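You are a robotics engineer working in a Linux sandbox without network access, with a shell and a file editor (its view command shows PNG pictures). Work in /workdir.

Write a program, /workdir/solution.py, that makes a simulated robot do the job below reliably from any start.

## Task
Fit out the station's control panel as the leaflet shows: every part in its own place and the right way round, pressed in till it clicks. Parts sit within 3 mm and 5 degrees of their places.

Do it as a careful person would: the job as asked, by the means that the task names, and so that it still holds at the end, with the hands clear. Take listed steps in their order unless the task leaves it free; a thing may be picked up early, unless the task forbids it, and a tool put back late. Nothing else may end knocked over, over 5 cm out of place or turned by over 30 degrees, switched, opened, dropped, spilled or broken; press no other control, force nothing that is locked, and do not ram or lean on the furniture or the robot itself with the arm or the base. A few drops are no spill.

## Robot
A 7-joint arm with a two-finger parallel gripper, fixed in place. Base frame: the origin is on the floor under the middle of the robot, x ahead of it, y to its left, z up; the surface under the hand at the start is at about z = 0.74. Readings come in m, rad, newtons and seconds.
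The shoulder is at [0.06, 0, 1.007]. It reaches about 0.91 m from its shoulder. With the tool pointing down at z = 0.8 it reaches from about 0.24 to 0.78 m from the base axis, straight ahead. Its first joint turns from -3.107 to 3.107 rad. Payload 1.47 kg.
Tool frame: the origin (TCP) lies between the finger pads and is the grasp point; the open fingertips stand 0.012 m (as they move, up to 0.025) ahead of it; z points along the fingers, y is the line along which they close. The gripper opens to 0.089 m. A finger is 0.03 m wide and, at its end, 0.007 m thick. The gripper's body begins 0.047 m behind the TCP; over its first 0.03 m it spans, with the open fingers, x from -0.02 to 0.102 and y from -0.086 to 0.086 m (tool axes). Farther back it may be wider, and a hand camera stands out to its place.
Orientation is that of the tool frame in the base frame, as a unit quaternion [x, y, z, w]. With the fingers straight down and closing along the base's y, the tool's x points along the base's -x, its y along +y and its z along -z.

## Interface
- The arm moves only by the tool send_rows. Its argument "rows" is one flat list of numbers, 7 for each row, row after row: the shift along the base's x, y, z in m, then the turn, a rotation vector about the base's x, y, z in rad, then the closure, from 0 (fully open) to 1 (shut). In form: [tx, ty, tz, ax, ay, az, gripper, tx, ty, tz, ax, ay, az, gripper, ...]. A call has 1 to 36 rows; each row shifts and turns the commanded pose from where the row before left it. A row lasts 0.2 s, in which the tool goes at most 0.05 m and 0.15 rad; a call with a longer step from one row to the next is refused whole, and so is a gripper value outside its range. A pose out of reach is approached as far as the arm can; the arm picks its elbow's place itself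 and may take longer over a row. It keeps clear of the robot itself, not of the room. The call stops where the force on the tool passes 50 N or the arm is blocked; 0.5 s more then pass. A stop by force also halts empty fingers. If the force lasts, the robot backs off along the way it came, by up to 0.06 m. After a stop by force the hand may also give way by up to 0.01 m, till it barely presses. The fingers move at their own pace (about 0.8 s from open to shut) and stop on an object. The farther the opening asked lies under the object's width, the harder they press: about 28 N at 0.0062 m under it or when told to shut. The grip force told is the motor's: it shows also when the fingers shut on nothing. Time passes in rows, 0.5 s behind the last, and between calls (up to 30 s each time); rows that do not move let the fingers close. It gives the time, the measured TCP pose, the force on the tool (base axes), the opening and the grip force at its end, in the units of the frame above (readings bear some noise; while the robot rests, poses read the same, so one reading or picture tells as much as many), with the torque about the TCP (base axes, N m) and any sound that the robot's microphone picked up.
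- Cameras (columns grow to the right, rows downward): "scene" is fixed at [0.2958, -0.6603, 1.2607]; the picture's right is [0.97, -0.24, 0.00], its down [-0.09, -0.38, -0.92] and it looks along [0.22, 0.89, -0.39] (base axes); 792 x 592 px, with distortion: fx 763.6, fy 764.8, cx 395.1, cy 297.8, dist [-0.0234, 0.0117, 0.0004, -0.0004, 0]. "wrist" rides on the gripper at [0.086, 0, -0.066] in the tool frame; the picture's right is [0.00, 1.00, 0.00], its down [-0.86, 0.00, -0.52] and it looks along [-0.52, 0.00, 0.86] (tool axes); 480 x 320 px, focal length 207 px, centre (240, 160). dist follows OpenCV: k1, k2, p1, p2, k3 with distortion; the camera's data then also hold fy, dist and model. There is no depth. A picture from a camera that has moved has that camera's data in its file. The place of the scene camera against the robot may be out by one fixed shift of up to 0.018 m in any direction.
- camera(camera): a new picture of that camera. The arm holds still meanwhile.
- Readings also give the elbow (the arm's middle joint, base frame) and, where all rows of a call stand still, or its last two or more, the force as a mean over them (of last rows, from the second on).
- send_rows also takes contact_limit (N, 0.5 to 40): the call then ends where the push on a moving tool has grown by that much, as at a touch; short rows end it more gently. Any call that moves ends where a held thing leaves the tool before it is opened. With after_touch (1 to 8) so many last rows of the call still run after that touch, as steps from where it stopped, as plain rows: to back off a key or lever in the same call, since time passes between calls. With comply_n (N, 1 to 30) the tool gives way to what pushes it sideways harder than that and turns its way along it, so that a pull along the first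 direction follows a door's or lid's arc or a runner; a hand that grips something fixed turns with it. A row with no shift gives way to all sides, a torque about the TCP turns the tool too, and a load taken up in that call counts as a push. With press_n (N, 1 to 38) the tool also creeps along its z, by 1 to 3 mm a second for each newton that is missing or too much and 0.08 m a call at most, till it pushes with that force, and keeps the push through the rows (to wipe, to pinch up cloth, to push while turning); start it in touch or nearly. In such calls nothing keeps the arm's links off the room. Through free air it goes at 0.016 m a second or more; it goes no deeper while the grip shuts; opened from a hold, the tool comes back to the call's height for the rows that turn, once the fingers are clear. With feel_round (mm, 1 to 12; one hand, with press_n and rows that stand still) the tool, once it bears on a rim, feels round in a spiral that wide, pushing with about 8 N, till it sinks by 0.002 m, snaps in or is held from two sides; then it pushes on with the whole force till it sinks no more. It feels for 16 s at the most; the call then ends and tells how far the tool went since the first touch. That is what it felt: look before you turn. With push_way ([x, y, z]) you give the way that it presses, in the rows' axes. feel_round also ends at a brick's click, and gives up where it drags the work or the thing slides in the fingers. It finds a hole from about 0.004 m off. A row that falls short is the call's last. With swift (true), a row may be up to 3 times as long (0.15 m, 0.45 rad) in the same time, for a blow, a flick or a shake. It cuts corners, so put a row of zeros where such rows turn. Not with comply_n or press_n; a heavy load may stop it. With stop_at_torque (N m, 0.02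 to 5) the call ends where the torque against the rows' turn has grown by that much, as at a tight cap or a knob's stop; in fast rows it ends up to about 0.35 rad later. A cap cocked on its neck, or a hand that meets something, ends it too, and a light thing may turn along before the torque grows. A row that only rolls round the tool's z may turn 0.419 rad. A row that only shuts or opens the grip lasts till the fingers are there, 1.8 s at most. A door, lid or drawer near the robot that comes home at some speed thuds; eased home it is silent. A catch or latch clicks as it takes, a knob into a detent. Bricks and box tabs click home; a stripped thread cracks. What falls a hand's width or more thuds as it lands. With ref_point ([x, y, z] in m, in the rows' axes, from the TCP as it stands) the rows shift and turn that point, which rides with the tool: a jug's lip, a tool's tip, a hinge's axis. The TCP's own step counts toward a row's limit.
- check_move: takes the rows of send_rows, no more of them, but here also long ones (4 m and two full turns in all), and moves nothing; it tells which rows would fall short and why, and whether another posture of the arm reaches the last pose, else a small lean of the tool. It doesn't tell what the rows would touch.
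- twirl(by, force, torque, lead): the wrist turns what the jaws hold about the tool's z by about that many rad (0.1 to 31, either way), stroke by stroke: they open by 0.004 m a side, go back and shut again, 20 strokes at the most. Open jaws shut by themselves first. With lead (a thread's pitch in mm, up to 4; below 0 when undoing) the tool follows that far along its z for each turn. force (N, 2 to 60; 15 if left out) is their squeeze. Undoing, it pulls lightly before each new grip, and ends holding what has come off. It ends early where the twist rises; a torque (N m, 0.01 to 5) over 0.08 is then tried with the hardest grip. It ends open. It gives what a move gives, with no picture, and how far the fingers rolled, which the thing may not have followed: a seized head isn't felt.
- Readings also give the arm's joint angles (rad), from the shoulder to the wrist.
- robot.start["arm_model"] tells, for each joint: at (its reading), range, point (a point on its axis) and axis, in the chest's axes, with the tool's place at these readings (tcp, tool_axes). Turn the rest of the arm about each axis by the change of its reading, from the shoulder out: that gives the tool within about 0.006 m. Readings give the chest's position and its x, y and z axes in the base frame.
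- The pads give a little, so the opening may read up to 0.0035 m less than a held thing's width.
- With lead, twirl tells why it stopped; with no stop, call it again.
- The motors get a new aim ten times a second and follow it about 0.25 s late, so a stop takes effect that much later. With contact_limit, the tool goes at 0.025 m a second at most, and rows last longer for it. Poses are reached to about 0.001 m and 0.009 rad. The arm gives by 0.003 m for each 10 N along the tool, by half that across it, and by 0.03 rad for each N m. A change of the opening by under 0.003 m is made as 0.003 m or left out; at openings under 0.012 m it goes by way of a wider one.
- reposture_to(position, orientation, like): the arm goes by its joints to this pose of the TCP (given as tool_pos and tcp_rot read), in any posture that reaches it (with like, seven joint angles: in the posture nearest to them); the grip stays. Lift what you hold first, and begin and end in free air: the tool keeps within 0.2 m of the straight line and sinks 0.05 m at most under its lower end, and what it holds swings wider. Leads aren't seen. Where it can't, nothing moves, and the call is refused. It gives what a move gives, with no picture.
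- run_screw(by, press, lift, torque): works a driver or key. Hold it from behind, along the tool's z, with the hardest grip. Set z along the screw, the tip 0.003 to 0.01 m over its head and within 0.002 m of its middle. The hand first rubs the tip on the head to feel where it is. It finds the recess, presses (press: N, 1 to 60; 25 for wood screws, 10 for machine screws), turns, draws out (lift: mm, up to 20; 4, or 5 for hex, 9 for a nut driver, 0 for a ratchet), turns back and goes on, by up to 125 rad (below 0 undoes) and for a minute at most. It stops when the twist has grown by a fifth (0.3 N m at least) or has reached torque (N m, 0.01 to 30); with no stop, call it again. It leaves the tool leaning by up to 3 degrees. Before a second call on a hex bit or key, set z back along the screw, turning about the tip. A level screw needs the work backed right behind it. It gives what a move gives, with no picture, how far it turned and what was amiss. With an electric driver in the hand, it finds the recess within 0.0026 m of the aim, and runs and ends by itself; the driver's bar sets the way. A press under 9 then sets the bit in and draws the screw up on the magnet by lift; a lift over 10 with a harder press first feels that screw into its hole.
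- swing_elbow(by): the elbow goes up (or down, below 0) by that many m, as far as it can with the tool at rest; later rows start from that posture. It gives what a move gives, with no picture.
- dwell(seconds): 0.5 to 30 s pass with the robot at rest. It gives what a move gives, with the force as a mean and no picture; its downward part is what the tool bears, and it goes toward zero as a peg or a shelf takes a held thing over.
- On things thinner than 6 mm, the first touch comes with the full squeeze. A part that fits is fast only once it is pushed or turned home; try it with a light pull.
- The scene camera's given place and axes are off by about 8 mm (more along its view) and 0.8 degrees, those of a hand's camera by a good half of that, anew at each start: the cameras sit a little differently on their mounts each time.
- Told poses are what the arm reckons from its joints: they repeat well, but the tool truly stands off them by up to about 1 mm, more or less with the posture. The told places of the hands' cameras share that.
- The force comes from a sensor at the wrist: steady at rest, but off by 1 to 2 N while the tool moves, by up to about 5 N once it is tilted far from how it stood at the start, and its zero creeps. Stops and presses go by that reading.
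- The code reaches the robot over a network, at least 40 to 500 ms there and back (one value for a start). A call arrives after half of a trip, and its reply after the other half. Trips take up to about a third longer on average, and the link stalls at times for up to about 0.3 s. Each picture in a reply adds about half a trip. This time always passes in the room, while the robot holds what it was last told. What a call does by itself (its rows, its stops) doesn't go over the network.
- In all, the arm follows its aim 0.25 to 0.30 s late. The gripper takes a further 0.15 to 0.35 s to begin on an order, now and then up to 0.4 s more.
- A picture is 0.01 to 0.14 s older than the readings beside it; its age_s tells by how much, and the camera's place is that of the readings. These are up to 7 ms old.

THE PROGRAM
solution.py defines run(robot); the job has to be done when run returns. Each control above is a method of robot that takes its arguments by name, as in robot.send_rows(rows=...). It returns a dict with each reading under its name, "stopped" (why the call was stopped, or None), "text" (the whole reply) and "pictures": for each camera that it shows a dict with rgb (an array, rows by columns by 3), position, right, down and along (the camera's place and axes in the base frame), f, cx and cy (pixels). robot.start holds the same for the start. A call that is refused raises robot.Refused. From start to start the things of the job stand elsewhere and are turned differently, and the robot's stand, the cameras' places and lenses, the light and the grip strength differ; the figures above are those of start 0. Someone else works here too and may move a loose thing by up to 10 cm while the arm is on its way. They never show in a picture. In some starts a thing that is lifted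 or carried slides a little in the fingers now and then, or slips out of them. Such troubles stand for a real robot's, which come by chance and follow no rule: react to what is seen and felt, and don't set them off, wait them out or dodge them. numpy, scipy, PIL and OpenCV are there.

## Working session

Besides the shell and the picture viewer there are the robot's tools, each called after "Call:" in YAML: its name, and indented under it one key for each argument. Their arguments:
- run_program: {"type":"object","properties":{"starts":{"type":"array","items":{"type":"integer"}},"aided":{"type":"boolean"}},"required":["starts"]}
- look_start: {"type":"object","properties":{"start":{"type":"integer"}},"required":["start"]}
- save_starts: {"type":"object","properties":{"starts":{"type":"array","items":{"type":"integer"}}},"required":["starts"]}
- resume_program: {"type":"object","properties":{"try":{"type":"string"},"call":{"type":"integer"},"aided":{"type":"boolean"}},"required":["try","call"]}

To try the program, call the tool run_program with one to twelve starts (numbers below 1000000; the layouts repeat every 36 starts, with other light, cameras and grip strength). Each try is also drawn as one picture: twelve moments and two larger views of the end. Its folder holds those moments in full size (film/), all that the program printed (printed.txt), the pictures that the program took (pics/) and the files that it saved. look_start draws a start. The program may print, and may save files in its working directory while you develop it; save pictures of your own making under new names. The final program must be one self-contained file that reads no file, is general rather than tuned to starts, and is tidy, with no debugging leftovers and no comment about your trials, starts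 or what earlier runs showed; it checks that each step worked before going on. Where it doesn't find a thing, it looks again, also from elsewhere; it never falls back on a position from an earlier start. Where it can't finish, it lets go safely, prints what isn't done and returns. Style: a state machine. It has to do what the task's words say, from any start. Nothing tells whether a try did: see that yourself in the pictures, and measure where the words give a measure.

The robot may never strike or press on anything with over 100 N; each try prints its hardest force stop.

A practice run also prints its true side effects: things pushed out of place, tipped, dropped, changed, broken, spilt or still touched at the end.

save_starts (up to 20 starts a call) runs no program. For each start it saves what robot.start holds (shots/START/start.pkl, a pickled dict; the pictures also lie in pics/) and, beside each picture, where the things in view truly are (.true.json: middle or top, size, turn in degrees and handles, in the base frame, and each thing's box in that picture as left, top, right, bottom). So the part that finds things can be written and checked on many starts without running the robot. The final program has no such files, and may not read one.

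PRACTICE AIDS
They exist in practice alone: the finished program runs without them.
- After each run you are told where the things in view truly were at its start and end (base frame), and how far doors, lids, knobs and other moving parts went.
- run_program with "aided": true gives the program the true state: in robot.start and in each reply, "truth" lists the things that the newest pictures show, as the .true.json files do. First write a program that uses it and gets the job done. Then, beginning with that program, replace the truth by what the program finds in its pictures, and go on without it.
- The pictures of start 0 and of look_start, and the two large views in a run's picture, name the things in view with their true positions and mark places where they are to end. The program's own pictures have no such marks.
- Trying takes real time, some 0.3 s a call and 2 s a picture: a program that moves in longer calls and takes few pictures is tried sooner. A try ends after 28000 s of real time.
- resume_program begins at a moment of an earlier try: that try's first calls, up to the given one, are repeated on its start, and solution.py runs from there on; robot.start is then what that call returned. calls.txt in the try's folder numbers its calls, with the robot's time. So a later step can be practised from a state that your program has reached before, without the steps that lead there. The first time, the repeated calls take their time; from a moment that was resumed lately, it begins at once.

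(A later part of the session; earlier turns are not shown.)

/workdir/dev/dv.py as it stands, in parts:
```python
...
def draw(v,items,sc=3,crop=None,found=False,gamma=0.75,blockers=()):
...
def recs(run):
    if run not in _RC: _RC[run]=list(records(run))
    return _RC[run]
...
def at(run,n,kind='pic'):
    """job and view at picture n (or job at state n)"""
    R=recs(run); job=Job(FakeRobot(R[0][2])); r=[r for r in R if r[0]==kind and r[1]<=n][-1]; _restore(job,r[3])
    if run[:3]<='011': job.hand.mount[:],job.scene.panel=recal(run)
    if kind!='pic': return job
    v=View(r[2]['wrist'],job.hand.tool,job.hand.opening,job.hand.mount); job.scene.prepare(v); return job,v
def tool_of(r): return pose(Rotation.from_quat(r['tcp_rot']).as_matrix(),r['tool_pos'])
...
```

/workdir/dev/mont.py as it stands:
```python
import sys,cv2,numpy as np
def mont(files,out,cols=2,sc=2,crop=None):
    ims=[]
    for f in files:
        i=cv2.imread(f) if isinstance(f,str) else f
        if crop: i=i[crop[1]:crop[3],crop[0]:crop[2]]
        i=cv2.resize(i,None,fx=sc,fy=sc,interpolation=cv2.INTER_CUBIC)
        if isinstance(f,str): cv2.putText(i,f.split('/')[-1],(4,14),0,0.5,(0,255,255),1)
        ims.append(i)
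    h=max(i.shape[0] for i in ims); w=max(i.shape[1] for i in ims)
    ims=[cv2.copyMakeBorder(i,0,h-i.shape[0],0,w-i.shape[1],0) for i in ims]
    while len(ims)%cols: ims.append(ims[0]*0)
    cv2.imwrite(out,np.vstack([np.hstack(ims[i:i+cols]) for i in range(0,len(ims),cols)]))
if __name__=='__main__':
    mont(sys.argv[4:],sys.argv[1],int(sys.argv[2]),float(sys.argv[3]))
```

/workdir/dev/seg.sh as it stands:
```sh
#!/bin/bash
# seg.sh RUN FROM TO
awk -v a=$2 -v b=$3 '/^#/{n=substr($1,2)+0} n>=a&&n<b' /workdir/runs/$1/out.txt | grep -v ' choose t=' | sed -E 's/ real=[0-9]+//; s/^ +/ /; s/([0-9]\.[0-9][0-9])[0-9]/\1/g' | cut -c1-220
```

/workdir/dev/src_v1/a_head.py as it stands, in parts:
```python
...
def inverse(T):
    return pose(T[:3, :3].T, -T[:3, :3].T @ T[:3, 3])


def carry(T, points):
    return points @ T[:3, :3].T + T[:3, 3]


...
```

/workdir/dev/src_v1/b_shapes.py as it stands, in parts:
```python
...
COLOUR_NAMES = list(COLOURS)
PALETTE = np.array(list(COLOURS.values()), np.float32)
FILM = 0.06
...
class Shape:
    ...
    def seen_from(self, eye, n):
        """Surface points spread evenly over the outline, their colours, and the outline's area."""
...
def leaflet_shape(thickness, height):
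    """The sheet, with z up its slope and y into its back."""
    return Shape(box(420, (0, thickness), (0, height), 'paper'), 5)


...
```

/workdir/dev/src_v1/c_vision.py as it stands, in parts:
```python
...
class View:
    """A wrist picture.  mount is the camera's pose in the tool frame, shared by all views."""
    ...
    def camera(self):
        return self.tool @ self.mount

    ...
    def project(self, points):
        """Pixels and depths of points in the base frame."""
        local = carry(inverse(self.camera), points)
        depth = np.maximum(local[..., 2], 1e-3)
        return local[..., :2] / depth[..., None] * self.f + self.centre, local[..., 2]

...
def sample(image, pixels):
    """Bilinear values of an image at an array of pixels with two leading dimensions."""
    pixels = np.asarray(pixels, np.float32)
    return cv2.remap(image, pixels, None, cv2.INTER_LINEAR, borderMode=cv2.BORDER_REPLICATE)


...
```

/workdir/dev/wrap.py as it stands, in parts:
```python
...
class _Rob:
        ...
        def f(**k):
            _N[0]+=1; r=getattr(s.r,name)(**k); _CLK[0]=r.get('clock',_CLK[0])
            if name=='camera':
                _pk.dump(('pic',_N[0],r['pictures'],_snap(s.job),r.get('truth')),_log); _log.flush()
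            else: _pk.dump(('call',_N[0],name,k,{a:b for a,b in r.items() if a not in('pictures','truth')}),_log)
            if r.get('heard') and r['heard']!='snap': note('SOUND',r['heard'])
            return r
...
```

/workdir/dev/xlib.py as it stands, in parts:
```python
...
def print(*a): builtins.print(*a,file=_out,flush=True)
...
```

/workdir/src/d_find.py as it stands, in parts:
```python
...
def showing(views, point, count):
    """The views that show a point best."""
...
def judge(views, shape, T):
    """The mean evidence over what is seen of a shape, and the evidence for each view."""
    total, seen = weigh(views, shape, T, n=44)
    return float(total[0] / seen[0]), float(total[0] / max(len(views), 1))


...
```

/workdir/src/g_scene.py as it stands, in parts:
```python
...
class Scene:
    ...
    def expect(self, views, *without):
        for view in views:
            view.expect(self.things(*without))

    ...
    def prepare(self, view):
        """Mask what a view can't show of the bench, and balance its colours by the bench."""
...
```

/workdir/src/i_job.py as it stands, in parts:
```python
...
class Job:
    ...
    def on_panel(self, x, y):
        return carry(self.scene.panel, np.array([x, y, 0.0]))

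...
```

```bash
cd /workdir && bash dev/seg.sh 022_start64 208 222 | cut -c1-150 | grep -v ways; bash dev/seg.sh 022_start64 366 374 | cut -c1-150| grep -v ways; bash dev/seg.sh 022_start64 568 590 | cut -c1-150| grep -v ways; grep camera runs/022_start64/calls.txt | head -16 | awk '{printf "%s ",$1}'; cat dev/raw.py
```

```text
#210 search t=442
 travel 1 [0 0.00] [0.98 -0.2 -0.12 2.48 -0.07 0.35 0.05]
 travel 1 [0 0.00] [1.01 0.37 -0.11 1.55 0.04 1.22 -1.27]
 travel 1 [0.00 0.00] [1.18 0.41 -0.48 1.55 0.2 1.24 1.11]
 flat? end module [0.65 0.46 0.74] [0 0 1] 2.44 0.44
 flat? end module [0.66 0.46 0.74] [0 0 1] 2.44 0.38
 perched? end module [0.53 0.61 0.76] [0.53 0.59 0.78] [0.41 -0.41 0.81] 2.48 0.20 -0.00268
 perched? end module [0.66 0.45 0.75] [0.65 0.46 0.76] [0.05 0.30 0.95] 2.44 0.57 -0.00507
 perched? end module [0.60 0.36 0.75] [0.60 0.36 0.72] [-0.24 -0.96 0.06] 1.04 0.60 -0.0388
#216 search t=455
 travel 1 [0.00 0.00] [0.94 0.42 -0.31 1.73 0.23 0.52 -0.15]
 refit end module perched [0.00 0.21] [0 0 1] 1.15 0.28
 flat? end module [0.36 0.62 0.75] [1 0 0] 2.16 0.75
 flat? white fuse carrier [0.67 0.45 0.74] [0 0 1] 2.82 0.29
 flat? white fuse carrier [0.67 0.45 0.74] [0 0 1] 2.84 0.29
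 flat? white fuse carrier [0.68 0.44 0.74] [0 0 1] 2.74 0.48
 flat? white fuse carrier [0.66 0.45 0.74] [0 0 1] 2.54 0.28
#218 inspect t=476
 move end module flat [1 0 0] [1 0 0] 2.30
 travel 3 [0 0] [1.27 1.09 -0.31 0.82 0.29 1.27 1.1]
 refit end module flat [0.00 0.01] [1 0 0] 2.42 0.86
#220 take t=485
 down [0.22 -0.60 0.08] 0.008932
 width 0.03 0.0306 24.20
#368 search t=794
 travel 1 [0 0.00] [0.63 0.44 -0.15 1.68 0.11 0.53 -0.06]
 refit terminal block of the analogue module flat [0.00 0.00] [1 0 0] 2.81 0.82
 refit white fuse carrier flat [0.00 0.19] [0 0 1] 2.77 0.43
#370 search t=800
 travel 1 [0 0.00] [0.62 0.44 -0.15 1.68 0.12 0.52 -0.08]
 refit terminal block of the analogue module flat [0 0.01] [1 0 0] 2.80 0.82
 refit white fuse carrier flat [0 0.02] [0 0 1] 2.46 0.42
#372 search t=804
 travel 1 [0.00 0.00] [0.62 0.44 -0.15 1.68 0.12 0.52 -0.08]
 refit terminal block of the analogue module flat [0 0.01] [1 0 0] 2.84 0.83
 refit white fuse carrier flat [0 0.00] [0 0 1] 2.68 0.42
#570 search t=1194
 travel 1 [0.00 0.00] [0.92 0.25 -0.08 1.95 0.04 0.45 -0.03]
 refit yellow fuse carrier flat [0.00 0.00] [1 0 0] 2.34 0.93
#572 search t=1201
 travel 1 [0.00 0.00] [0.92 0.25 -0.08 1.95 0.04 0.44 -0.03]
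 refit yellow fuse carrier flat [0 0.00] [1 0 0] 2.53 0.93
#574 search t=1206
 travel 1 [0 0.00] [0.92 0.25 -0.08 1.95 0.04 0.44 -0.04]
 refit yellow fuse carrier flat [0 0.00] [1 0 0] 2.28 0.92
#576 search t=1210
 travel 1 [0.00 0.00] [0.92 0.25 -0.08 1.95 0.04 0.44 -0.04]
 refit yellow fuse carrier flat [0 0.00] [1 0 0] 2.34 0.93
#578 search t=1215
 travel 1 [0.00 0.00] [0.92 0.25 -0.08 1.95 0.04 0.44 -0.04]
 refit yellow fuse carrier flat [0 0] [1 0 0] 2.37 0.92
#580 search t=1220
 travel 1 [0 0.00] [0.78 0.44 -0.18 1.69 0.14 0.52 -0.09]
 refit white fuse carrier flat [0.00 0.06] [0 0 1] 2.82 0.50
#582 search t=1228
 travel 1 [0.00 0.00] [0.78 0.44 -0.18 1.69 0.13 0.52 -0.09]
 refit white fuse carrier flat [0 0.03] [0 0 1] 2.61 0.49
#584 finish t=1234
4 6 13 15 22 24 26 28 30 32 34 36 39 41 46 53 from dv import *
ims=[]
for a in sys.argv[1:]:
    run,n=a.split(':'); r=[r for r in recs(run) if r[0]=='pic' and r[1]<=int(n)][-1]
    im=np.ascontiguousarray((255*(r[2]['wrist']['rgb']/255)**0.8).astype(np.uint8)[...,::-1]); cv2.putText(im,f'{run}:{r[1]}',(4,14),0,0.45,(0,255,255),1); ims.append(im)
mont(ims,'v/a.png',3,1)
```

```bash
cd /workdir && rm -f v/a.png && python dev/raw.py 022_start64:4 022_start64:6 022_start64:13 022_start64:22 022_start64:24 022_start64:26 022_start64:28 022_start64:212 022_start64:584
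```

```text
(no output)
```

View /workdir/v/a.png

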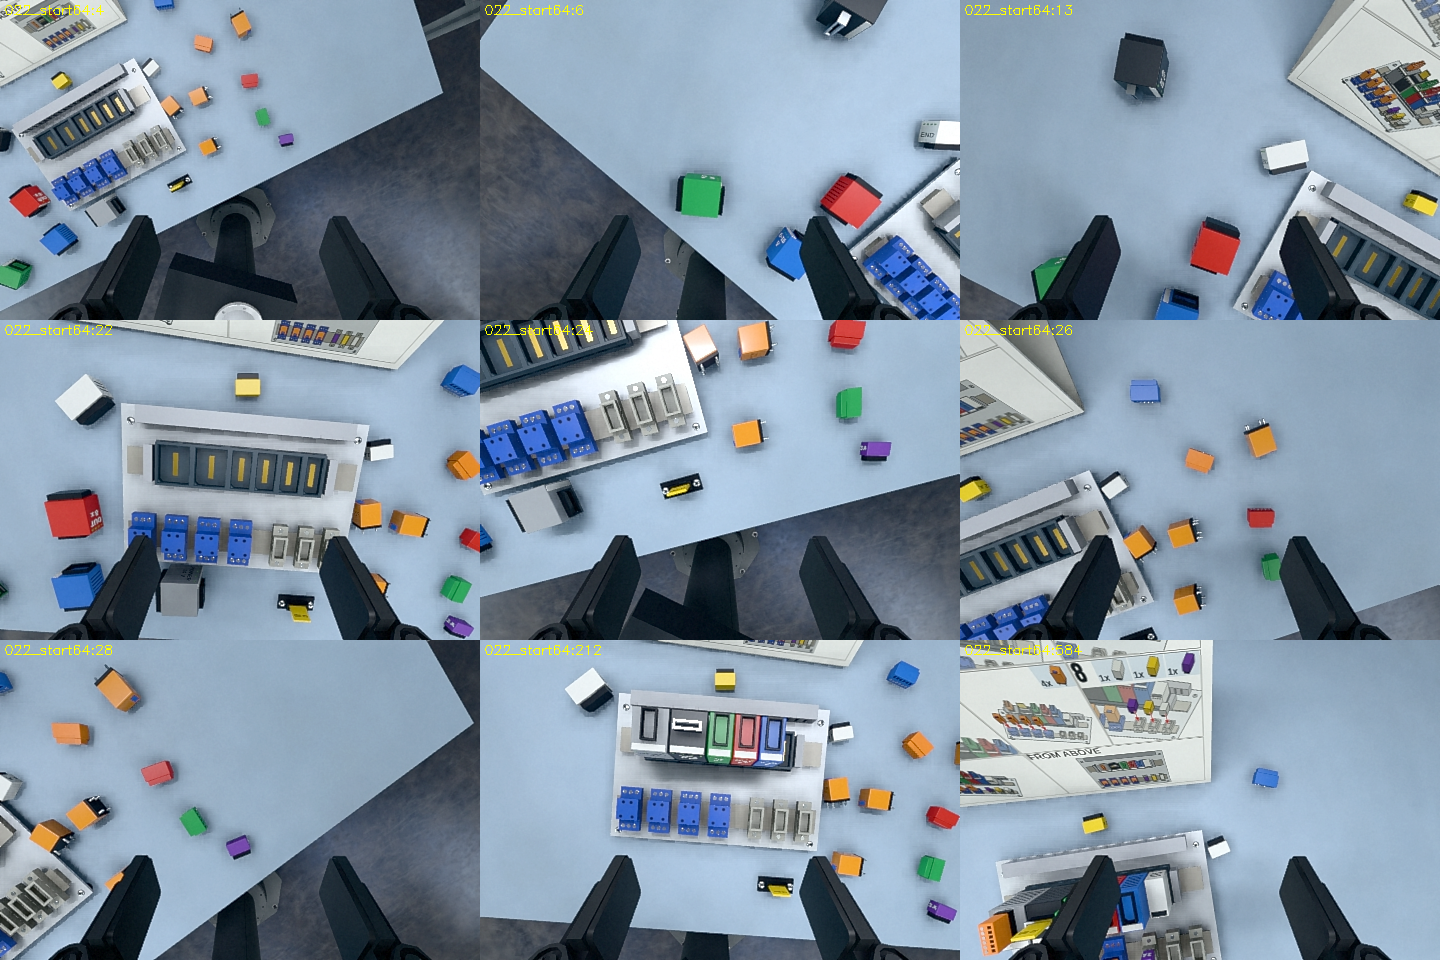

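```bash
cd /workdir && grep -h "    survey" runs/02[12]*/out.txt runs/01[68]*/out.txt | awk '{printf "%s %s %s | ",$2,$3,$4}'; echo; sed -n '/^def leaflet_shape/,/^def /p' src/b_shapes.py; grep -n LEAFLET_LEAN src/b_shapes.py | head -1; cat src/e_arm.py | sed -n '/^def viewing/,/^class/p'
```

```text
0.78 [-0.051 0.205 | 0.84 [0.004 0.121 | 0.79 [-0.122 0.175 | 0.87 [-0.028 0.219 | 0.77 [0.042 0.192 | 0.84 [0.021 0.22 | 0.83 [-0.089 0.116 | 0.79 [0.06 0.217 | 0.84 [-0.055 0.102 | 0.86 [0.042 0.169 | 0.81 [0.077 0.174 | 0.83 [-0.098 0.152 | 0.85 [0.107 0.198 | 0.85 None  | 0.80 None  | 0.87 [-0.021 0.179 | 0.85 [-0.145 0.16 | 0.83 [-0.051 0.174 | 0.78 [-0.051 0.208 | 0.87 [-0.017 0.168 | 0.83 [-0.001 0.138 | 0.79 [-0.048 0.208 | 0.84 [0.004 0.196 | 0.79 [-0.121 0.173 | 0.87 [-0.029 0.219 | 0.85 [-0.008 0.206 | 0.87 [0.012 0.188 | 0.85 [-0.05 0.183 | 0.80 [-0.048 0.214 | 0.84 [0.004 0.197 | 0.84 [-0.007 0.202 | 0.83 [0.121 0.202 | 0.82 [-0.008 0.196 | 0.77 [0.042 0.194 | 0.84 [-0.076 0.175 | 0.84 [0.012 0.224 | 
def leaflet_shape(thickness, height):
    """The sheet, with z up its slope and y into its back."""
    return Shape(box(420, (0, thickness), (0, height), 'paper'), 5)


def panel_shape():
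15:LEAFLET_LEAN = np.radians(30)
def viewing(target, distance, yaw, lean):
    """The tool pose from which the wrist camera has the target a little above its picture's middle."""
    R = pointing_down(yaw, lean)
    return pose(R, target - R @ carry(NOMINAL_MOUNT, distance * unit(np.array([0, -0.15, 1]))))


class Fault(Exception):
```

```bash
cd /workdir && bash dev/seg.sh 022_start65 0 50 | grep -v "travel\|ways" | grep -i "white\|survey\|end mod" | cut -c1-120; bash dev/seg.sh 022_start65 685 700 | grep -v "travel\|ways"| cut -c1-150; echo; bash dev/seg.sh 022_start68 686 790 | grep -v "travel\|ways"| cut -c1-150
```

```text
#4 survey t=6
 survey 0.80 None
#687 search t=1465
 refit white fuse carrier flat [0.00 0.01] [0 0 1] 2.50 0.34
 flat? white fuse carrier [0.50 0.71 0.74] [0 0 1] 2.80 0.21
 flat? white fuse carrier [0.50 0.71 0.74] [0 0 1] 2.95 0.19
 perched? white fuse carrier [0.50 0.71 0.75] [0.50 0.71 0.77] [-0.48 -0.12 0.86] 2.68 0.29 -0.0128
 perched? white fuse carrier [0.63 0.62 0.75] [0.61 0.63 0.77] [0.49 0.18 0.84] 2.45 0.42 -0.0454
 perched? white fuse carrier [0.57 0.72 0.75] [0.56 0.71 0.77] [-0.59 -0.69 0.40] 2.31 0.39 -0.0556
 flat? white fuse carrier [0.50 0.70 0.74] [0 0 1] 2.73 0.36
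 flat? white fuse carrier [0.50 0.70 0.74] [0 0 1] 2.75 0.32
 flat? white fuse carrier [0.50 0.70 0.74] [0 0 1] 2.76 0.34
 flat? white fuse carrier [0.49 0.71 0.74] [0 0 1] 2.73 0.40
 perched? white fuse carrier [0.50 0.72 0.75] [0.49 0.72 0.76] [-0.51 0.66 0.53] 2.42 0.31 -0.0277
 perched? white fuse carrier [0.44 0.51 0.82] [0.46 0.50 0.81] [0.00 -0.99 0.09] 2.31 0.89 -0.0271
 perched? white fuse carrier [0.46 0.50 0.85] [0.47 0.49 0.85] [0.03 0.98 0.18] 1.02 0.41 3.12e-06
 flat? white fuse carrier [0.50 0.70 0.74] [0 0 1] 2.68 0.35
 flat? white fuse carrier [0.49 0.70 0.74] [0 0 1] 2.68 0.32
 flat? white fuse carrier [0.50 0.70 0.74] [0 0 1] 2.67 0.33
 flat? white fuse carrier [0.49 0.71 0.74] [0 0 1] 2.50 0.37
 flat? white fuse carrier [0.60 0.20 0.74] [1 0 0] 1.95 0.76
#695 finish t=1495

#688 search t=1438
 perched? white fuse carrier [0.40 0.59 0.77] [0.41 0.58 0.74] [0.03 0.68 0.73] 1.29 0.0465 -0.01
 perched? white fuse carrier [0.48 0.47 0.83] [0.48 0.48 0.81] [-0.10 0.96 0.26] 1.03 0.76 -0.018
 perched? white fuse carrier [0.59 0.40 0.77] [0.59 0.39 0.75] [0.19 0.18 0.96] -0.36 0.28 -0.00876
 perched? white fuse carrier [0.40 0.59 0.77] [0.41 0.58 0.74] [-0.18 -0.69 0.69] 1.23 0.07 -0.018
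 perched? white fuse carrier [0.47 0.48 0.83] [0.48 0.48 0.80] [0.42 0.89 0.12] 1.88 0.63 -0.0242
 perched? white fuse carrier [0.59 0.40 0.76] [0.6 0.39 0.74] [0.34 0.44 0.83] -0.044 0.60 -0.0159
 perched? white fuse carrier [0.47 0.48 0.83] [0.48 0.48 0.81] [-0.16 0.94 0.29] 1.23 0.58 -0.027
 perched? white fuse carrier [0.44 0.50 0.76] [0.43 0.51 0.75] [-0.62 -0.24 -0.74] 1.78 0.17 -0.0137
 perched? white fuse carrier [0.46 0.48 0.79] [0.48 0.46 0.79] [0.94 -0.29 -0.13] 1.33 0.31 -0.0104
 perched? white fuse carrier [0.39 0.59 0.76] [0.40 0.58 0.74] [-0.46 -0.69 0.55] 2.07 0.0802 -0.0122
 perched? white fuse carrier [0.44 0.49 0.76] [0.43 0.51 0.75] [0.64 0.15 -0.75] 1.87 0.14 -0.0107
 perched? white fuse carrier [0.44 0.50 0.79] [0.43 0.51 0.79] [-0.89 0.31 -0.32] 1.34 0.30 -0.0155
 perched? white fuse carrier [0.57 0.39 0.76] [0.59 0.4 0.74] [-0.63 -0.26 0.73] 1.77 0.0824 -0.0126
 perched? white fuse carrier [0.59 0.40 0.77] [0.58 0.42 0.74] [0.07 0.77 0.62] 0.0363 0.34 -0.0181
 perched? white fuse carrier [0.54 0.43 0.78] [0.53 0.43 0.76] [-0.96 0.19 -0.17] 2.49 0.47 -0.0146
 perched? white fuse carrier [0.39 0.59 0.75] [0.40 0.59 0.74] [0.05 0.48 0.87] 2.35 0.43 -0.011
 perched? white fuse carrier [0.75 0.34 0.75] [0.75 0.34 0.74] [-0.62 -0.67 0.39] 0.94 0.70 -0.0122
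 perched? white fuse carrier [0.59 0.40 0.76] [0.59 0.39 0.74] [0.12 0.13 0.98] 1.40 0.30 -0.0151
 perched? white fuse carrier [0.57 0.39 0.75] [0.58 0.41 0.75] [0.85 -0.00 -0.51] 0.86 0.30 -0.0131
 perched? white fuse carrier [0.39 0.59 0.76] [0.41 0.58 0.74] [-0.66 -0.68 0.28] 1.64 0.72 -0.0135
 perched? white fuse carrier [0.54 0.43 0.8] [0.53 0.42 0.78] [0.84 -0.45 -0.26] 2.20 0.71 -0.0296
 perched? white fuse carrier [0.75 0.35 0.75] [0.75 0.34 0.74] [0.99 -0.04 0.12] -3.11e-05 0.75 -0.007237
 perched? white fuse carrier [0.60 0.40 0.75] [0.60 0.40 0.73] [-0.25 0.88 0.39] 1.43 0.76 -0.0195
 perched? white fuse carrier [0.75 0.34 0.75] [0.75 0.34 0.74] [-0.99 -0.00 0.05] 0.52 0.77 -0.001968
#717 inspect t=1552
 move white fuse carrier perched [-1 -0 -0] [-1 -0 -0] 1.69
 refit white fuse carrier perched [0.00 0.03] [-1 -0 -0] 2.53 0.90
#719 take t=1557
 down [0.02 0.36 -0.28] 0.0014
 width 0.022 0.02 27.40
#722 set_down t=1564
 grip 0.25 [-0.02 0.12 0.05] -0.93 [0.89 0.89 0.51] 
 placed [0.03 -0.57 -0.81] True [0.1 -0.1 2.3]
#728 inspect t=1574
 move white fuse carrier flat [-1 -0 -0] [0 0 1] 1.31
 refit white fuse carrier flat [0.00 0.00] [-1 -0 -0] 0.61 0.77
#731 take t=1580
 down [0.70 -0.03 -0.16] 0.00495
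 width 0.03 0.03 27.20
#734 set_down t=1587
 grip 0.99 [0.18 -0 -1.45] 0.36 [1 0.99 0.98] 
 placed [1.41 0.59 -0.00] True [1.6 -1.7 1.1]
#740 inspect t=1602
 move white fuse carrier flat [0 0 1] plug 2.51
 refit white fuse carrier flat [0.00 0.00] [0 0 1] 2.03 0.95
#743 take t=1606
 down [-0.33 -0.26 -0.13] 0.00257
 width 0.03 0.03 27.10
#746 align t=1613
 FAULT Fault('stopped in row 14: the held thing left the tool; the commanded pose is now the measured one')
#747 recover t=1616
#749 search t=1620
 flat? white fuse carrier [0.38 0.61 0.74] [1 0 0] 2.39 0
 flat? white fuse carrier [0.38 0.61 0.74] [1 0 0] 0.92 0
 flat? white fuse carrier [0.38 0.61 0.74] [1 0 0] 2.00 0
 flat? white fuse carrier [0.36 0.65 0.74] [1 0 0] 2.42 0
 flat? white fuse carrier [0.36 0.65 0.74] [1 0 0] 2.51 0
 flat? white fuse carrier [0.36 0.65 0.74] [1 0 0] 2.36 0
 perched? white fuse carrier [0.55 0.43 0.80] [0.55 0.43 0.78] [0.02 -0.40 0.91] 2.25 0.43 -0.0158
 perched? white fuse carrier [0.59 0.40 0.76] [0.58 0.40 0.74] [-0.75 0.38 0.53] 1.96 0.18 -0.0176
 perched? white fuse carrier [0.47 0.47 0.83] [0.48 0.47 0.81] [-0.07 0.96 0.27] 0.93 0.59 -0.0186
 flat? white fuse carrier [0.38 0.61 0.74] [1 0 0] 2.39 0
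 flat? white fuse carrier [0.38 0.61 0.74] [1 0 0] 0.92 0
 flat? white fuse carrier [0.38 0.61 0.74] [1 0 0] 2.00 0
 flat? white fuse carrier [0.36 0.65 0.74] [1 0 0] 2.42 0
 flat? white fuse carrier [0.36 0.65 0.74] [1 0 0] 2.51 0
 flat? white fuse carrier [0.36 0.65 0.74] [1 0 0] 2.36 0
 perched? white fuse carrier [0.57 0.39 0.76] [0.58 0.4 0.74] [0.26 -0.56 0.78] 1.84 0.33 -0.0186
 perched? white fuse carrier [0.55 0.43 0.80] [0.55 0.43 0.78] [0.10 0.43 0.89] 2.23 0.43 -0.0112
 perched? white fuse carrier [0.59 0.31 0.74] [0.59 0.30 0.75] [0.03 0.99 0.05] -1.31 0.36 -0.00666
 flat? white fuse carrier [0.38 0.61 0.74] [1 0 0] 2.39 0
 flat? white fuse carrier [0.38 0.61 0.74] [1 0 0] 0.92 0
 flat? white fuse carrier [0.38 0.61 0.74] [1 0 0] 2.00 0
 flat? white fuse carrier [0.36 0.65 0.74] [1 0 0] 2.42 0
 flat? white fuse carrier [0.36 0.65 0.74] [1 0 0] 2.51 0
 flat? white fuse carrier [0.36 0.65 0.74] [1 0 0] 2.36 0
 perched? white fuse carrier [0.55 0.42 0.80] [0.55 0.43 0.79] [0.27 0.02 0.96] 1.89 0.44 -0.0105
 perched? white fuse carrier [0.57 0.39 0.76] [0.56 0.40 0.74] [-0.11 0.61 0.77] 2.19 1.00 -0.0197
 perched? white fuse carrier [0.59 0.30 0.75] [0.6 0.30 0.75] [0.01 -0.00 1] -0.30 0.80 0.00161
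 perched? white fuse carrier [0.55 0.42 0.80] [0.54 0.43 0.79] [-0.85 -0.21 0.48] 1.13 0.33 -0.0105
 perched? white fuse carrier [0.57 0.39 0.75] [0.57 0.39 0.74] [-0.88 0.02 0.47] 0.60 0.56 -0.0155
 perched? white fuse carrier [0.59 0.31 0.75] [0.6 0.30 0.75] [0.01 -0.01 1] -0.31 0.80 0.00159
 perched? white fuse carrier [0.54 0.42 0.8] [0.54 0.43 0.78] [0.12 0.40 0.90] 2.56 0.39 -0.0133
 perched? white fuse carrier [0.47 0.47 0.83] [0.47 0.48 0.80] [0.16 -0.95 0.26] 2.04 0.74 -0.0103
 perched? white fuse carrier [0.50 0.45 0.83] [0.50 0.46 0.81] [-0.61 -0.76 -0.17] 1.61 0.68 -0.0274
 perched? white fuse carrier [0.56 0.43 0.80] [0.54 0.43 0.78] [0.53 0.05 0.84] 2.40 0.78 -0.0142
 perched? white fuse carrier [0.58 0.39 0.75] [0.59 0.39 0.74] [0.62 -0.41 0.66] 1.40 0.50 -0.0197
 perched? white fuse carrier [0.59 0.30 0.75] [0.6 0.30 0.75] [-0.01 0.01 1] -0.30 0.80 0.0011
 perched? white fuse carrier [0.39 0.58 0.76] [0.39 0.58 0.74] [-0.08 -0.11 0.99] 2.04 0.82 -0.0156
 perched? white fuse carrier [0.44 0.51 0.83] [0.45 0.50 0.81] [0.72 -0.01 -0.68] 1.00 0.60 -0.0189
 perched? white fuse carrier [0.43 0.40 0.8] [0.42 0.42 0.79] [0.22 -0.03 0.97] 2.40 0.45 -0.0223
 perched? white fuse carrier [0.38 0.58 0.76] [0.40 0.59 0.74] [0.70 0.71 0.01] 1.76 0.0766 -0.014
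 perched? white fuse carrier [0.38 0.58 0.76] [0.40 0.59 0.74] [-0.09 -0.98 -0.11] 1.77 0.32 -0.0106
 perched? white fuse carrier [0.41 0.60 0.76] [0.42 0.57 0.74] [-0.24 0.53 0.80] 1.20 0.21 -0.0172
#779 finish t=1729
```

```bash
cd /workdir && cat src/c_vision.py | sed -n '1,135p'
```

```text
# ---------------------------------------------------------------- pictures and edge fitting

def opponent(rgb):
    """Brightness, red against green, and green against blue."""
    return rgb @ np.array([[1 / 3, 1, 0], [1 / 3, -1, 1], [1 / 3, 0, -1]], np.float32)


BIN_LOW, BIN_SIZE, BIN_COUNT = np.array([0, -150, -141]), np.array([6, 3, 3]), np.array([48, 120, 115])


def colour_table():
    """The log likelihood of every binned colour for each material, under any shade and glare."""
    shades = {1.25: 0.4, 1.1: 1.5, 0.95: 2, 0.8: 1.2, 0.65: 0.8, 0.5: 0.6, 0.35: 0.25}
    glares = {0: 1, 35: 0.5, 60: 0.2, 90: 0.08, 125: 0.04, 160: 0.02}
    table = []
    for name, rgb in zip(COLOUR_NAMES, PALETTE):
        if name == 'bench':
            looks = [(rgb.mean() * k + (rgb - rgb.mean()) * k ** 0.4, w) for k, w in shades.items()]
        else:
            looks = [(np.hypot(rgb * k, g), w * u) for k, w in shades.items() for g, u in glares.items()]
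        means, weights = opponent(np.array([a for a, _ in looks])), np.array([w for _, w in looks])
        tint = 3 + 0.05 * np.linalg.norm(means[:, 1:], axis=1)
        bells = []
        for k, spread in enumerate((8 + 0.04 * means[:, 0], tint, tint)):
            z = (BIN_LOW[k] + BIN_SIZE[k] * np.arange(BIN_COUNT[k]) - means[:, k, None]) / spread[:, None]
            bells.append((1 + z ** 2 / 6) ** -3.5 / (2.6 * spread[:, None]))
        density = (bells[0].T * weights / weights.sum()) @ (bells[1][:, :, None] * bells[2][:, None]).reshape(len(looks), -1)
        table.append(np.log(density.ravel() + 1e-8).astype(np.float32))
    return np.array(table)


COLOUR_TABLE = colour_table()
BEST_COLOUR = COLOUR_TABLE.max(0)
PROOF = 3.0


class View:
    """A wrist picture.  mount is the camera's pose in the tool frame, shared by all views."""

    def __init__(self, picture, tool, opening, mount):
        self.f, self.centre = picture['f'], np.array([picture['cx'], picture['cy']]) - 0.5
        self.raw = np.asarray(picture['rgb'], np.float32)
        self.image = self.raw
        self.height, self.width = self.raw.shape[:2]
        self.tool, self.opening, self.mount = tool, opening, mount
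        self.hand = (Shape(grown(finger_boxes(opening), 1), 50), tool)
        self.pixels = np.indices((self.width, self.height)).T
        self.code = self.blind = self.bare = self.ground = self.top = None

    @property
    def camera(self):
        return self.tool @ self.mount

    def balance(self, gain):
        """Scale the channels so that the bench has its usual colour, and bin the colours."""
        self.image = self.raw * np.float32(gain)
        bins = np.clip(np.rint((opponent(self.image) - BIN_LOW) / BIN_SIZE), 0, BIN_COUNT - 1).astype(int)
        self.code = np.ravel_multi_index(bins.transpose(2, 0, 1), BIN_COUNT)

    def silhouettes(self, shape, T):
        """Outline, colour and top height of each box of a shape, the lowest first."""
        corners = carry(T, shape.corners[shape.bulky])
        pixels, depth = self.project(corners)
        tops = corners[..., 2].max(1)
        for i in np.argsort(tops):
            if depth[i].min() > 0.005:
                yield cv2.convexHull(np.rint(pixels[i]).astype(np.int32)), int(shape.colour[shape.bulky[i]]), tops[i]

    def expect(self, things):
        """Note what each pixel would show if there were only these things (shape, pose)."""
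        self.ground, self.top = self.bare.copy(), np.zeros(self.bare.shape, np.float32)
        for shape, T in sorted(things, key=lambda thing: carry(thing[1], thing[0].corners)[..., 2].max()):
            for outline, colour, top in self.silhouettes(shape, T):
                cv2.fillConvexPoly(self.ground, outline, colour)
                cv2.fillConvexPoly(self.top, outline, float(top))

    def evidence(self, points, colours):
        """How much better these colours at these points explain the picture than what is expected there.

        Also tells which of the points the picture can say anything about.
        """
        pixels, depth = self.project(points)
        u = np.clip(np.rint(pixels[..., 0]), 0, self.width - 1).astype(int)
        v = np.clip(np.rint(pixels[..., 1]), 0, self.height - 1).astype(int)
        code, seen = self.code[v, u], self.shows(pixels, 0) & (depth > 0.02) & ~self.blind[v, u]
        likely = COLOUR_TABLE[colours, code]
        proof = np.minimum(likely - COLOUR_TABLE[self.ground[v, u], code], PROOF)
        proof = np.maximum(np.minimum(proof, PROOF - 0.7 * (BEST_COLOUR[code] - likely - 1)), -PROOF)
        seen &= (points[..., 2] > self.top[v, u]) | (proof > 1)
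        return proof * seen, seen

    def project(self, points):
        """Pixels and depths of points in the base frame."""
        local = carry(inverse(self.camera), points)
        depth = np.maximum(local[..., 2], 1e-3)
        return local[..., :2] / depth[..., None] * self.f + self.centre, local[..., 2]

    def rays(self, pixels):
        flat = (np.asarray(pixels, float) - self.centre) / self.f
        return np.concatenate([flat, np.ones_like(flat[..., :1])], -1) @ self.camera[:3, :3].T

    def onto(self, pixels, z):
        """Where the pixels' rays meet the level plane at height z."""
        rays, eye = self.rays(pixels), self.camera[:3, 3]
        return eye + rays * (z - eye[2]) / np.minimum(rays[..., 2:], -1e-3)

    def shows(self, pixels, border=2):
        return np.all((pixels >= border) & (pixels < np.array([self.width, self.height]) - 1 - border), -1)

    def hidden(self, points, blockers):
        """Which points lie behind the fingers or one of the blockers (shape, pose)."""
        eye = self.camera[:3, 3]
        out = np.zeros(len(points), bool)
        rays = unit(points - eye)
        for shape, T in [self.hand] + list(blockers):
            offset = carry(T, shape.middle) - eye
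            reach = max(offset @ offset - shape.size @ shape.size / 4, 0)
            near = np.flatnonzero(rays @ offset >= np.sqrt(reach)) if reach else np.arange(len(points))
            if len(near):
                back = inverse(T)
                out[near] |= shape.cast(carry(back, eye), (points[near] - eye) @ T[:3, :3])[0] < 0.995
        return out


def sample(image, pixels):
    """Bilinear values of an image at an array of pixels with two leading dimensions."""
    pixels = np.asarray(pixels, np.float32)
    return cv2.remap(image, pixels, None, cv2.INTER_LINEAR, borderMode=cv2.BORDER_REPLICATE)


class Outline:
    """The edges of a shape that a view should show, and the colour step expected across each."""

    def __init__(self, view, shape, T, blockers=(), on_bench=True):
```

```bash
cd /workdir && cat > dev/t39.py <<'E'
from dv import *
import dv
def load(run,states=('calibrate',)):
    R=recs(run); s=[r for r in R if r[0]=='state' and r[2]=='calibrate'][-1]; c=[r for r in R if r[0]=='state' and r[2]=='choose'][0]
    job=at(run,c[1],'state'); m=job.hand.mount
    V=[(r[1],View(r[2]['wrist'],tool_of(r[3]['reply']),0.0888,m)) for r in R if r[0]=='pic' and r[1]<=c[1]]
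    return job,[v for n,v in V if n<=s[1]],[v for n,v in V if n>s[1]]
if __name__=='__main__':
  ims=[]
  for run in sys.argv[1:]:
    job,W,C=load(run); sc=job.scene; T=sc.leaflet; sc.leaflet=None; sc.bench=None
    for p in sc.parts: p.pose=None
    W=[sc.prepare(v) for v in W]
    for v in showing(W,job.on_panel(0,0.17),4)[:3]:
        ims.append(draw(v,[] if T is None else [(leaflet_shape(FILM,297),T)],1,gamma=1))
    while len(ims)%3: ims.append(ims[-1]*0)
  mont(ims,'v/a.png',3,1)
E
rm -f v/a.png; python dev/t39.py 021_start43 022_start57 022_start59 022_start65
```

```text
(no output)
```

View /workdir/v/a.png

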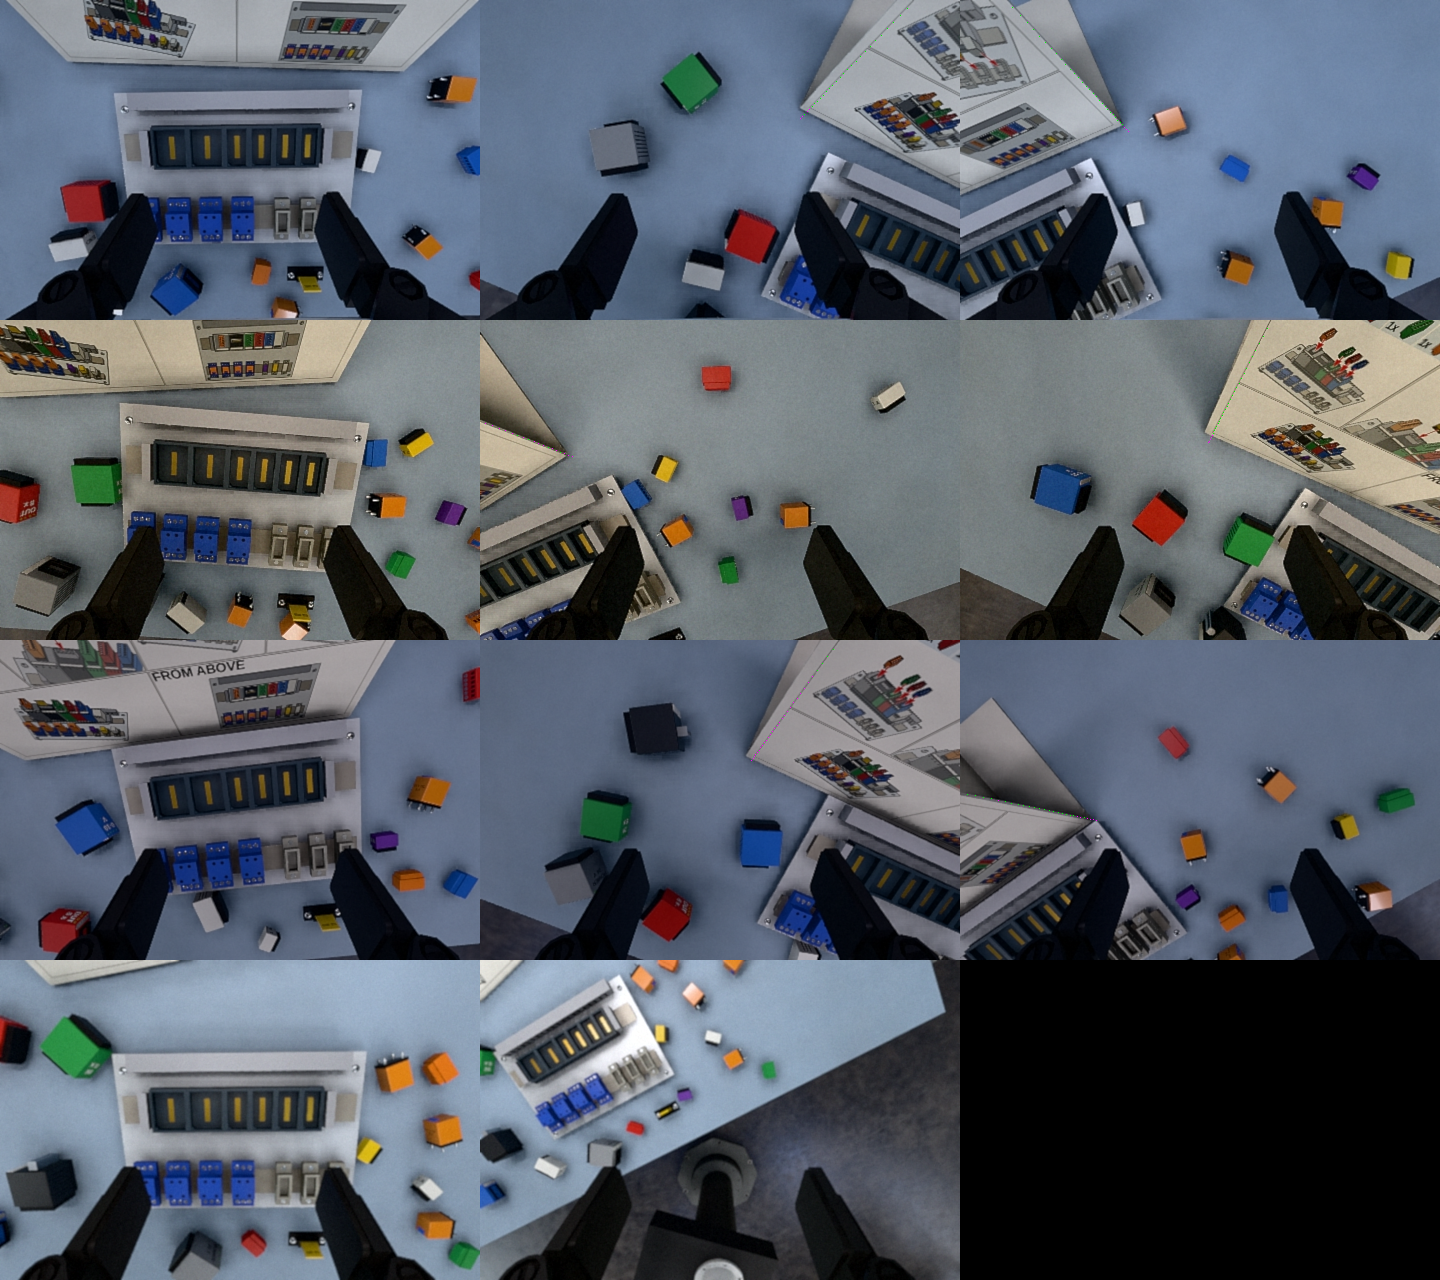

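```bash
cd /workdir && grep camera runs/022_start68/calls.txt | awk '$1>686{printf "%s ",$1}'; rm -f v/a.png; python dev/raw.py 022_start68:692 022_start68:706 022_start68:717 022_start68:751 022_start68:753 022_start68:755 022_start68:764 022_start68:766 022_start68:768; sed -n 1,18p src/b_shapes.py | cut -c1-200; sed -n '/^def fuse_shape/,/^def /p' src/b_shapes.py
```

```text
688 690 692 694 697 699 701 703 705 707 709 711 713 715 717 719 724 731 736 743 752 754 756 759 761 763 765 767 769 771 773 775 777 779 
# ---------------------------------------------------------------- shapes

COLOURS = {
    'bench': (122, 140, 155), 'floor': (32, 31, 36), 'black': (14, 17, 22), 'coal': (32, 35, 39),
    'grey': (128, 131, 132), 'white': (200, 203, 196), 'green': (25, 135, 58), 'red': (180, 28, 22),
    'blue': (20, 88, 175), 'orange': (205, 120, 20), 'amber': (205, 108, 18), 'purple': (95, 45, 142),
    'yellow': (200, 172, 10), 'steel': (170, 174, 177), 'plate': (170, 173, 175), 'duct': (160, 162, 164),
    'rail': (150, 145, 130), 'rack': (44, 54, 62), 'gold': (205, 168, 62), 'socket': (30, 68, 155),
    'beige': (135, 135, 122), 'paper': (190, 190, 178),
}
COLOUR_NAMES = list(COLOURS)
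PALETTE = np.array(list(COLOURS.values()), np.float32)
FILM = 0.06
LEAFLET_LEAN = np.radians(30)
BAYS = ((-83, 42), (-39, 42), (-2, 28), (28, 28), (58, 28), (86, 24))
RELAY_X, FUSE_X = (-122, -80, -38, 4), (56, 90, 124)
RELAY_PINS = ((-7.6, -9.8), (7.6, -9.8), (-5, 9.8), (5, 9.8))
def fuse_shape(colour):
    return Shape(box(15, 30, (7, 25), colour, 0.25) + box(11, 26, (0, 7), 'black'), 1.2)


def card_shape():
```

View /workdir/v/a.png

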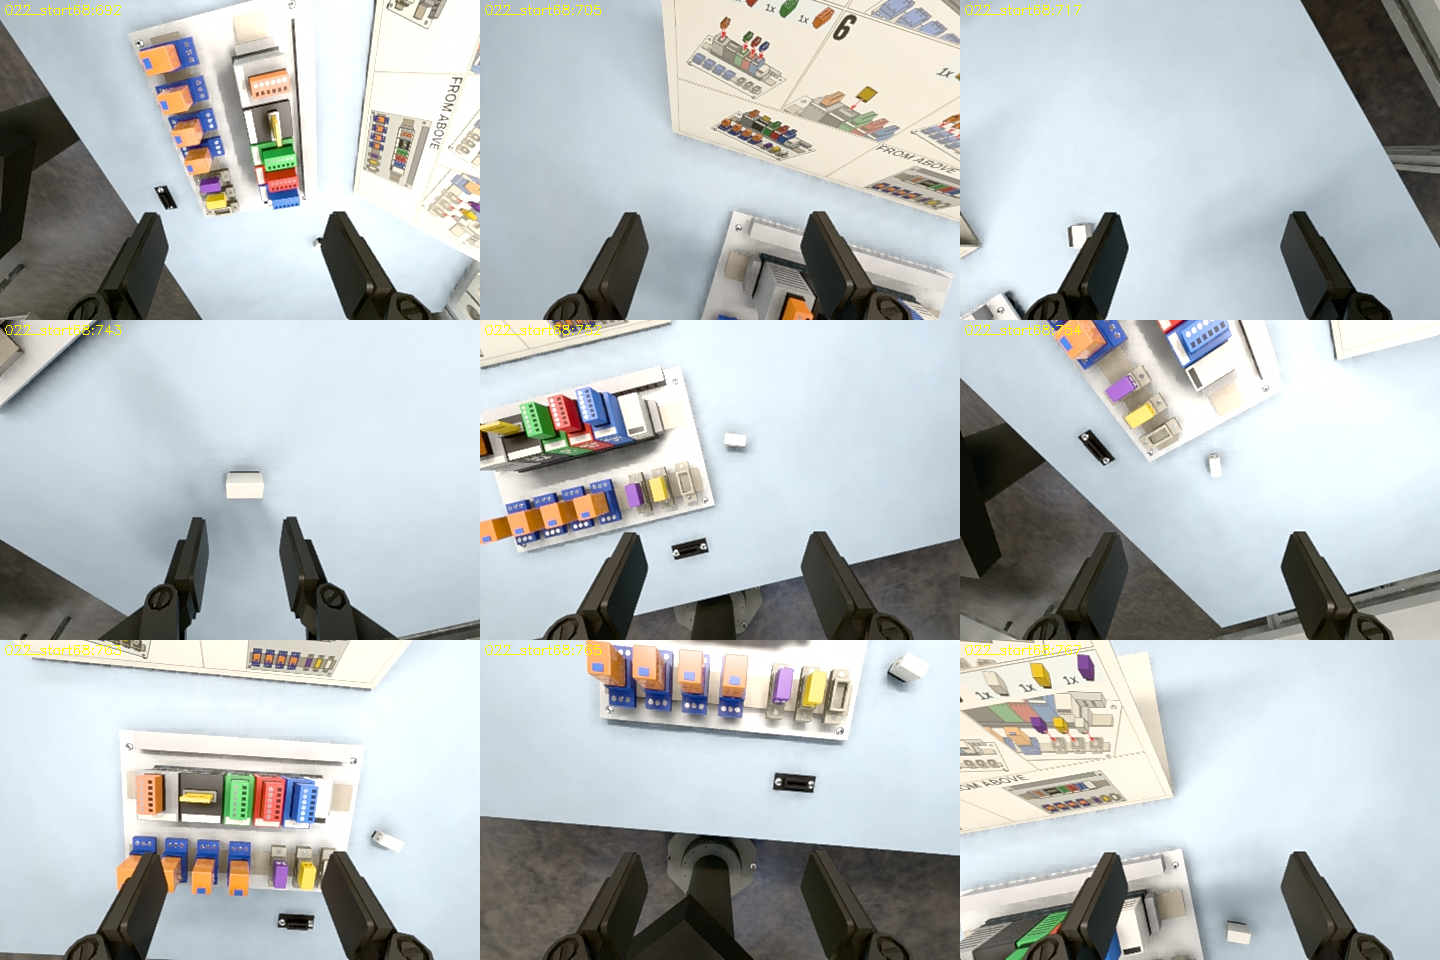

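```bash
cd /workdir && cat > dev/t40.py <<'E'
from dv import *
import dv; dv.note=lambda *a:None
from multiprocessing import Pool
def one(run):
    R=recs(run); S=[r for r in R if r[0]=='state' and r[2]=='take' and r[3]['move'][0] in(5,17)]; out=[]
    for s in S:
        job=at(run,s[1],'state'); p=job.move.part; _,v=at(run,s[1]); job.scene.prepare(v); job.scene.expect([v],p)
        pts,col,_=p.shape.seen_from(carry(inverse(p.pose),v.camera[:3,3]),44); pts=pts[col==COLOUR_NAMES.index('white')]
        px=v.project(carry(p.pose,pts))[0]; raw=sample(v.raw,px[None])[0]
        ring=sample(v.raw,(px.mean(0)+70*np.array([[np.cos(a),np.sin(a)] for a in np.arange(0,6.2,.2)]))[None])[0]
        o=np.argsort(raw.mean(1)); out.append((judge([v],p.shape,p.pose)[0],np.median(ring,0),raw[o[len(o)//4]],raw[o[3*len(o)//4]],PALETTE[0]/job.scene.gain))
    return run,out
if __name__=='__main__':
    runs=[os.path.basename(d) for p in('018','022','016') for d in sorted(glob.glob(f'runs/{p}*'))]; seen=set()
    for run,out in Pool(4).map(one,runs):
        if not out or run[4:] in seen: continue
        seen.add(run[4:]); m,ring,lo,hi,b=min(out,key=lambda o:o[0]); f=lambda x:' '.join('%3d'%a for a in x)
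        print(run[4:],'match min %.1f med %.1f'%(m,np.median([o[0] for o in out])),'bench',f(b),'| ring',f(ring),'| white',f(lo),'/',f(hi))
E
nproc; python dev/t40.py
```

```text
2
start1 match min 2.3 med 2.4 bench 162 170 174 | ring 163 168 172 | white 122 121 116 / 250 230 204
start2 match min 2.1 med 2.2 bench 123 148 171 | ring 118 141 164 | white 110 119 123 / 197 206 208
start44 match min 1.1 med 2.2 bench 176 195 213 | ring 160 180 200 | white 165 174 175 / 240 246 246
start46 match min 2.4 med 2.7 bench 149 161 175 | ring 134 146 161 | white 146 143 141 / 218 210 200
start50 match min 2.3 med 2.4 bench 104 115 120 | ring 106 115 121 | white  79  82  78 / 150 146 133
start52 match min 2.4 med 2.7 bench 103 118 131 | ring 107 124 135 | white  71  76  71 / 142 146 137
start53 match min 1.4 med 2.3 bench 130 147 162 | ring 124 139 155 | white 104 112 115 / 179 180 173
start54 match min 0.7 med 2.3 bench 118 137 155 | ring 113 127 143 | white  72  80  85 / 153 154 151
start55 match min 2.0 med 2.3 bench 120 134 154 | ring 122 136 156 | white  96  96 102 / 189 186 186
start56 match min 1.1 med 2.1 bench 116 140 161 | ring 112 133 153 | white  73  83  87 / 160 165 166
start57 match min 2.4 med 2.6 bench 106 115 117 | ring 108 118 121 | white 104 101  91 / 150 142 126
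start58 match min 2.2 med 2.4 bench 127 139 148 | ring 122 133 143 | white  57  67  74 / 131 127 118
start59 match min 2.2 med 2.3 bench  95 107 129 | ring  93 105 123 | white  95  97 105 / 137 135 140
start60 match min 1.3 med 2.4 bench  90 114 137 | ring  77  99 122 | white  61  76  82 / 129 140 144
start61 match min 2.4 med 2.7 bench 126 144 169 | ring 121 140 164 | white 117 124 130 / 184 185 186
start62 match min 2.3 med 2.6 bench 106 121 134 | ring  92 106 119 | white 101 105 105 / 117 121 117
start63 match min 2.4 med 2.5 bench 109 122 133 | ring 100 113 123 | white 105 107 106 / 163 167 166
start64 match min 2.1 med 2.3 bench 142 168 194 | ring 145 170 195 | white 135 149 156 / 228 236 240
start65 match min 2.1 med 2.4 bench 140 160 180 | ring 135 153 173 | white 121 126 131 / 183 186 185
start66 match min 2.4 med 2.8 bench 127 133 144 | ring 126 132 142 | white  98  95  93 / 187 175 165
start67 match min 2.2 med 2.5 bench 103 121 136 | ring  98 116 131 | white  88  96  99 / 145 148 143
start68 match min 0.4 med 1.1 bench 192 206 214 | ring 208 222 221 | white 154 158 152 / 254 254 241
start40 match min 1.9 med 2.5 bench 150 167 179 | ring 149 165 176 | white 117 123 121 / 215 216 206
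start41 match min 0.6 med 2.3 bench 132 152 169 | ring 138 158 176 | white  66  76  81 / 158 164 161
start43 match min 0.8 med 2.0 bench 115 137 169 | ring 114 137 168 | white  75  86  99 / 172 178 190
start47 match min 2.0 med 2.1 bench 100 124 145 | ring  97 120 140 | white  72  84  90 / 159 169 170
start49 match min 2.0 med 2.3 bench 165 178 190 | ring 163 175 188 | white  90  91  88 / 181 174 165
```

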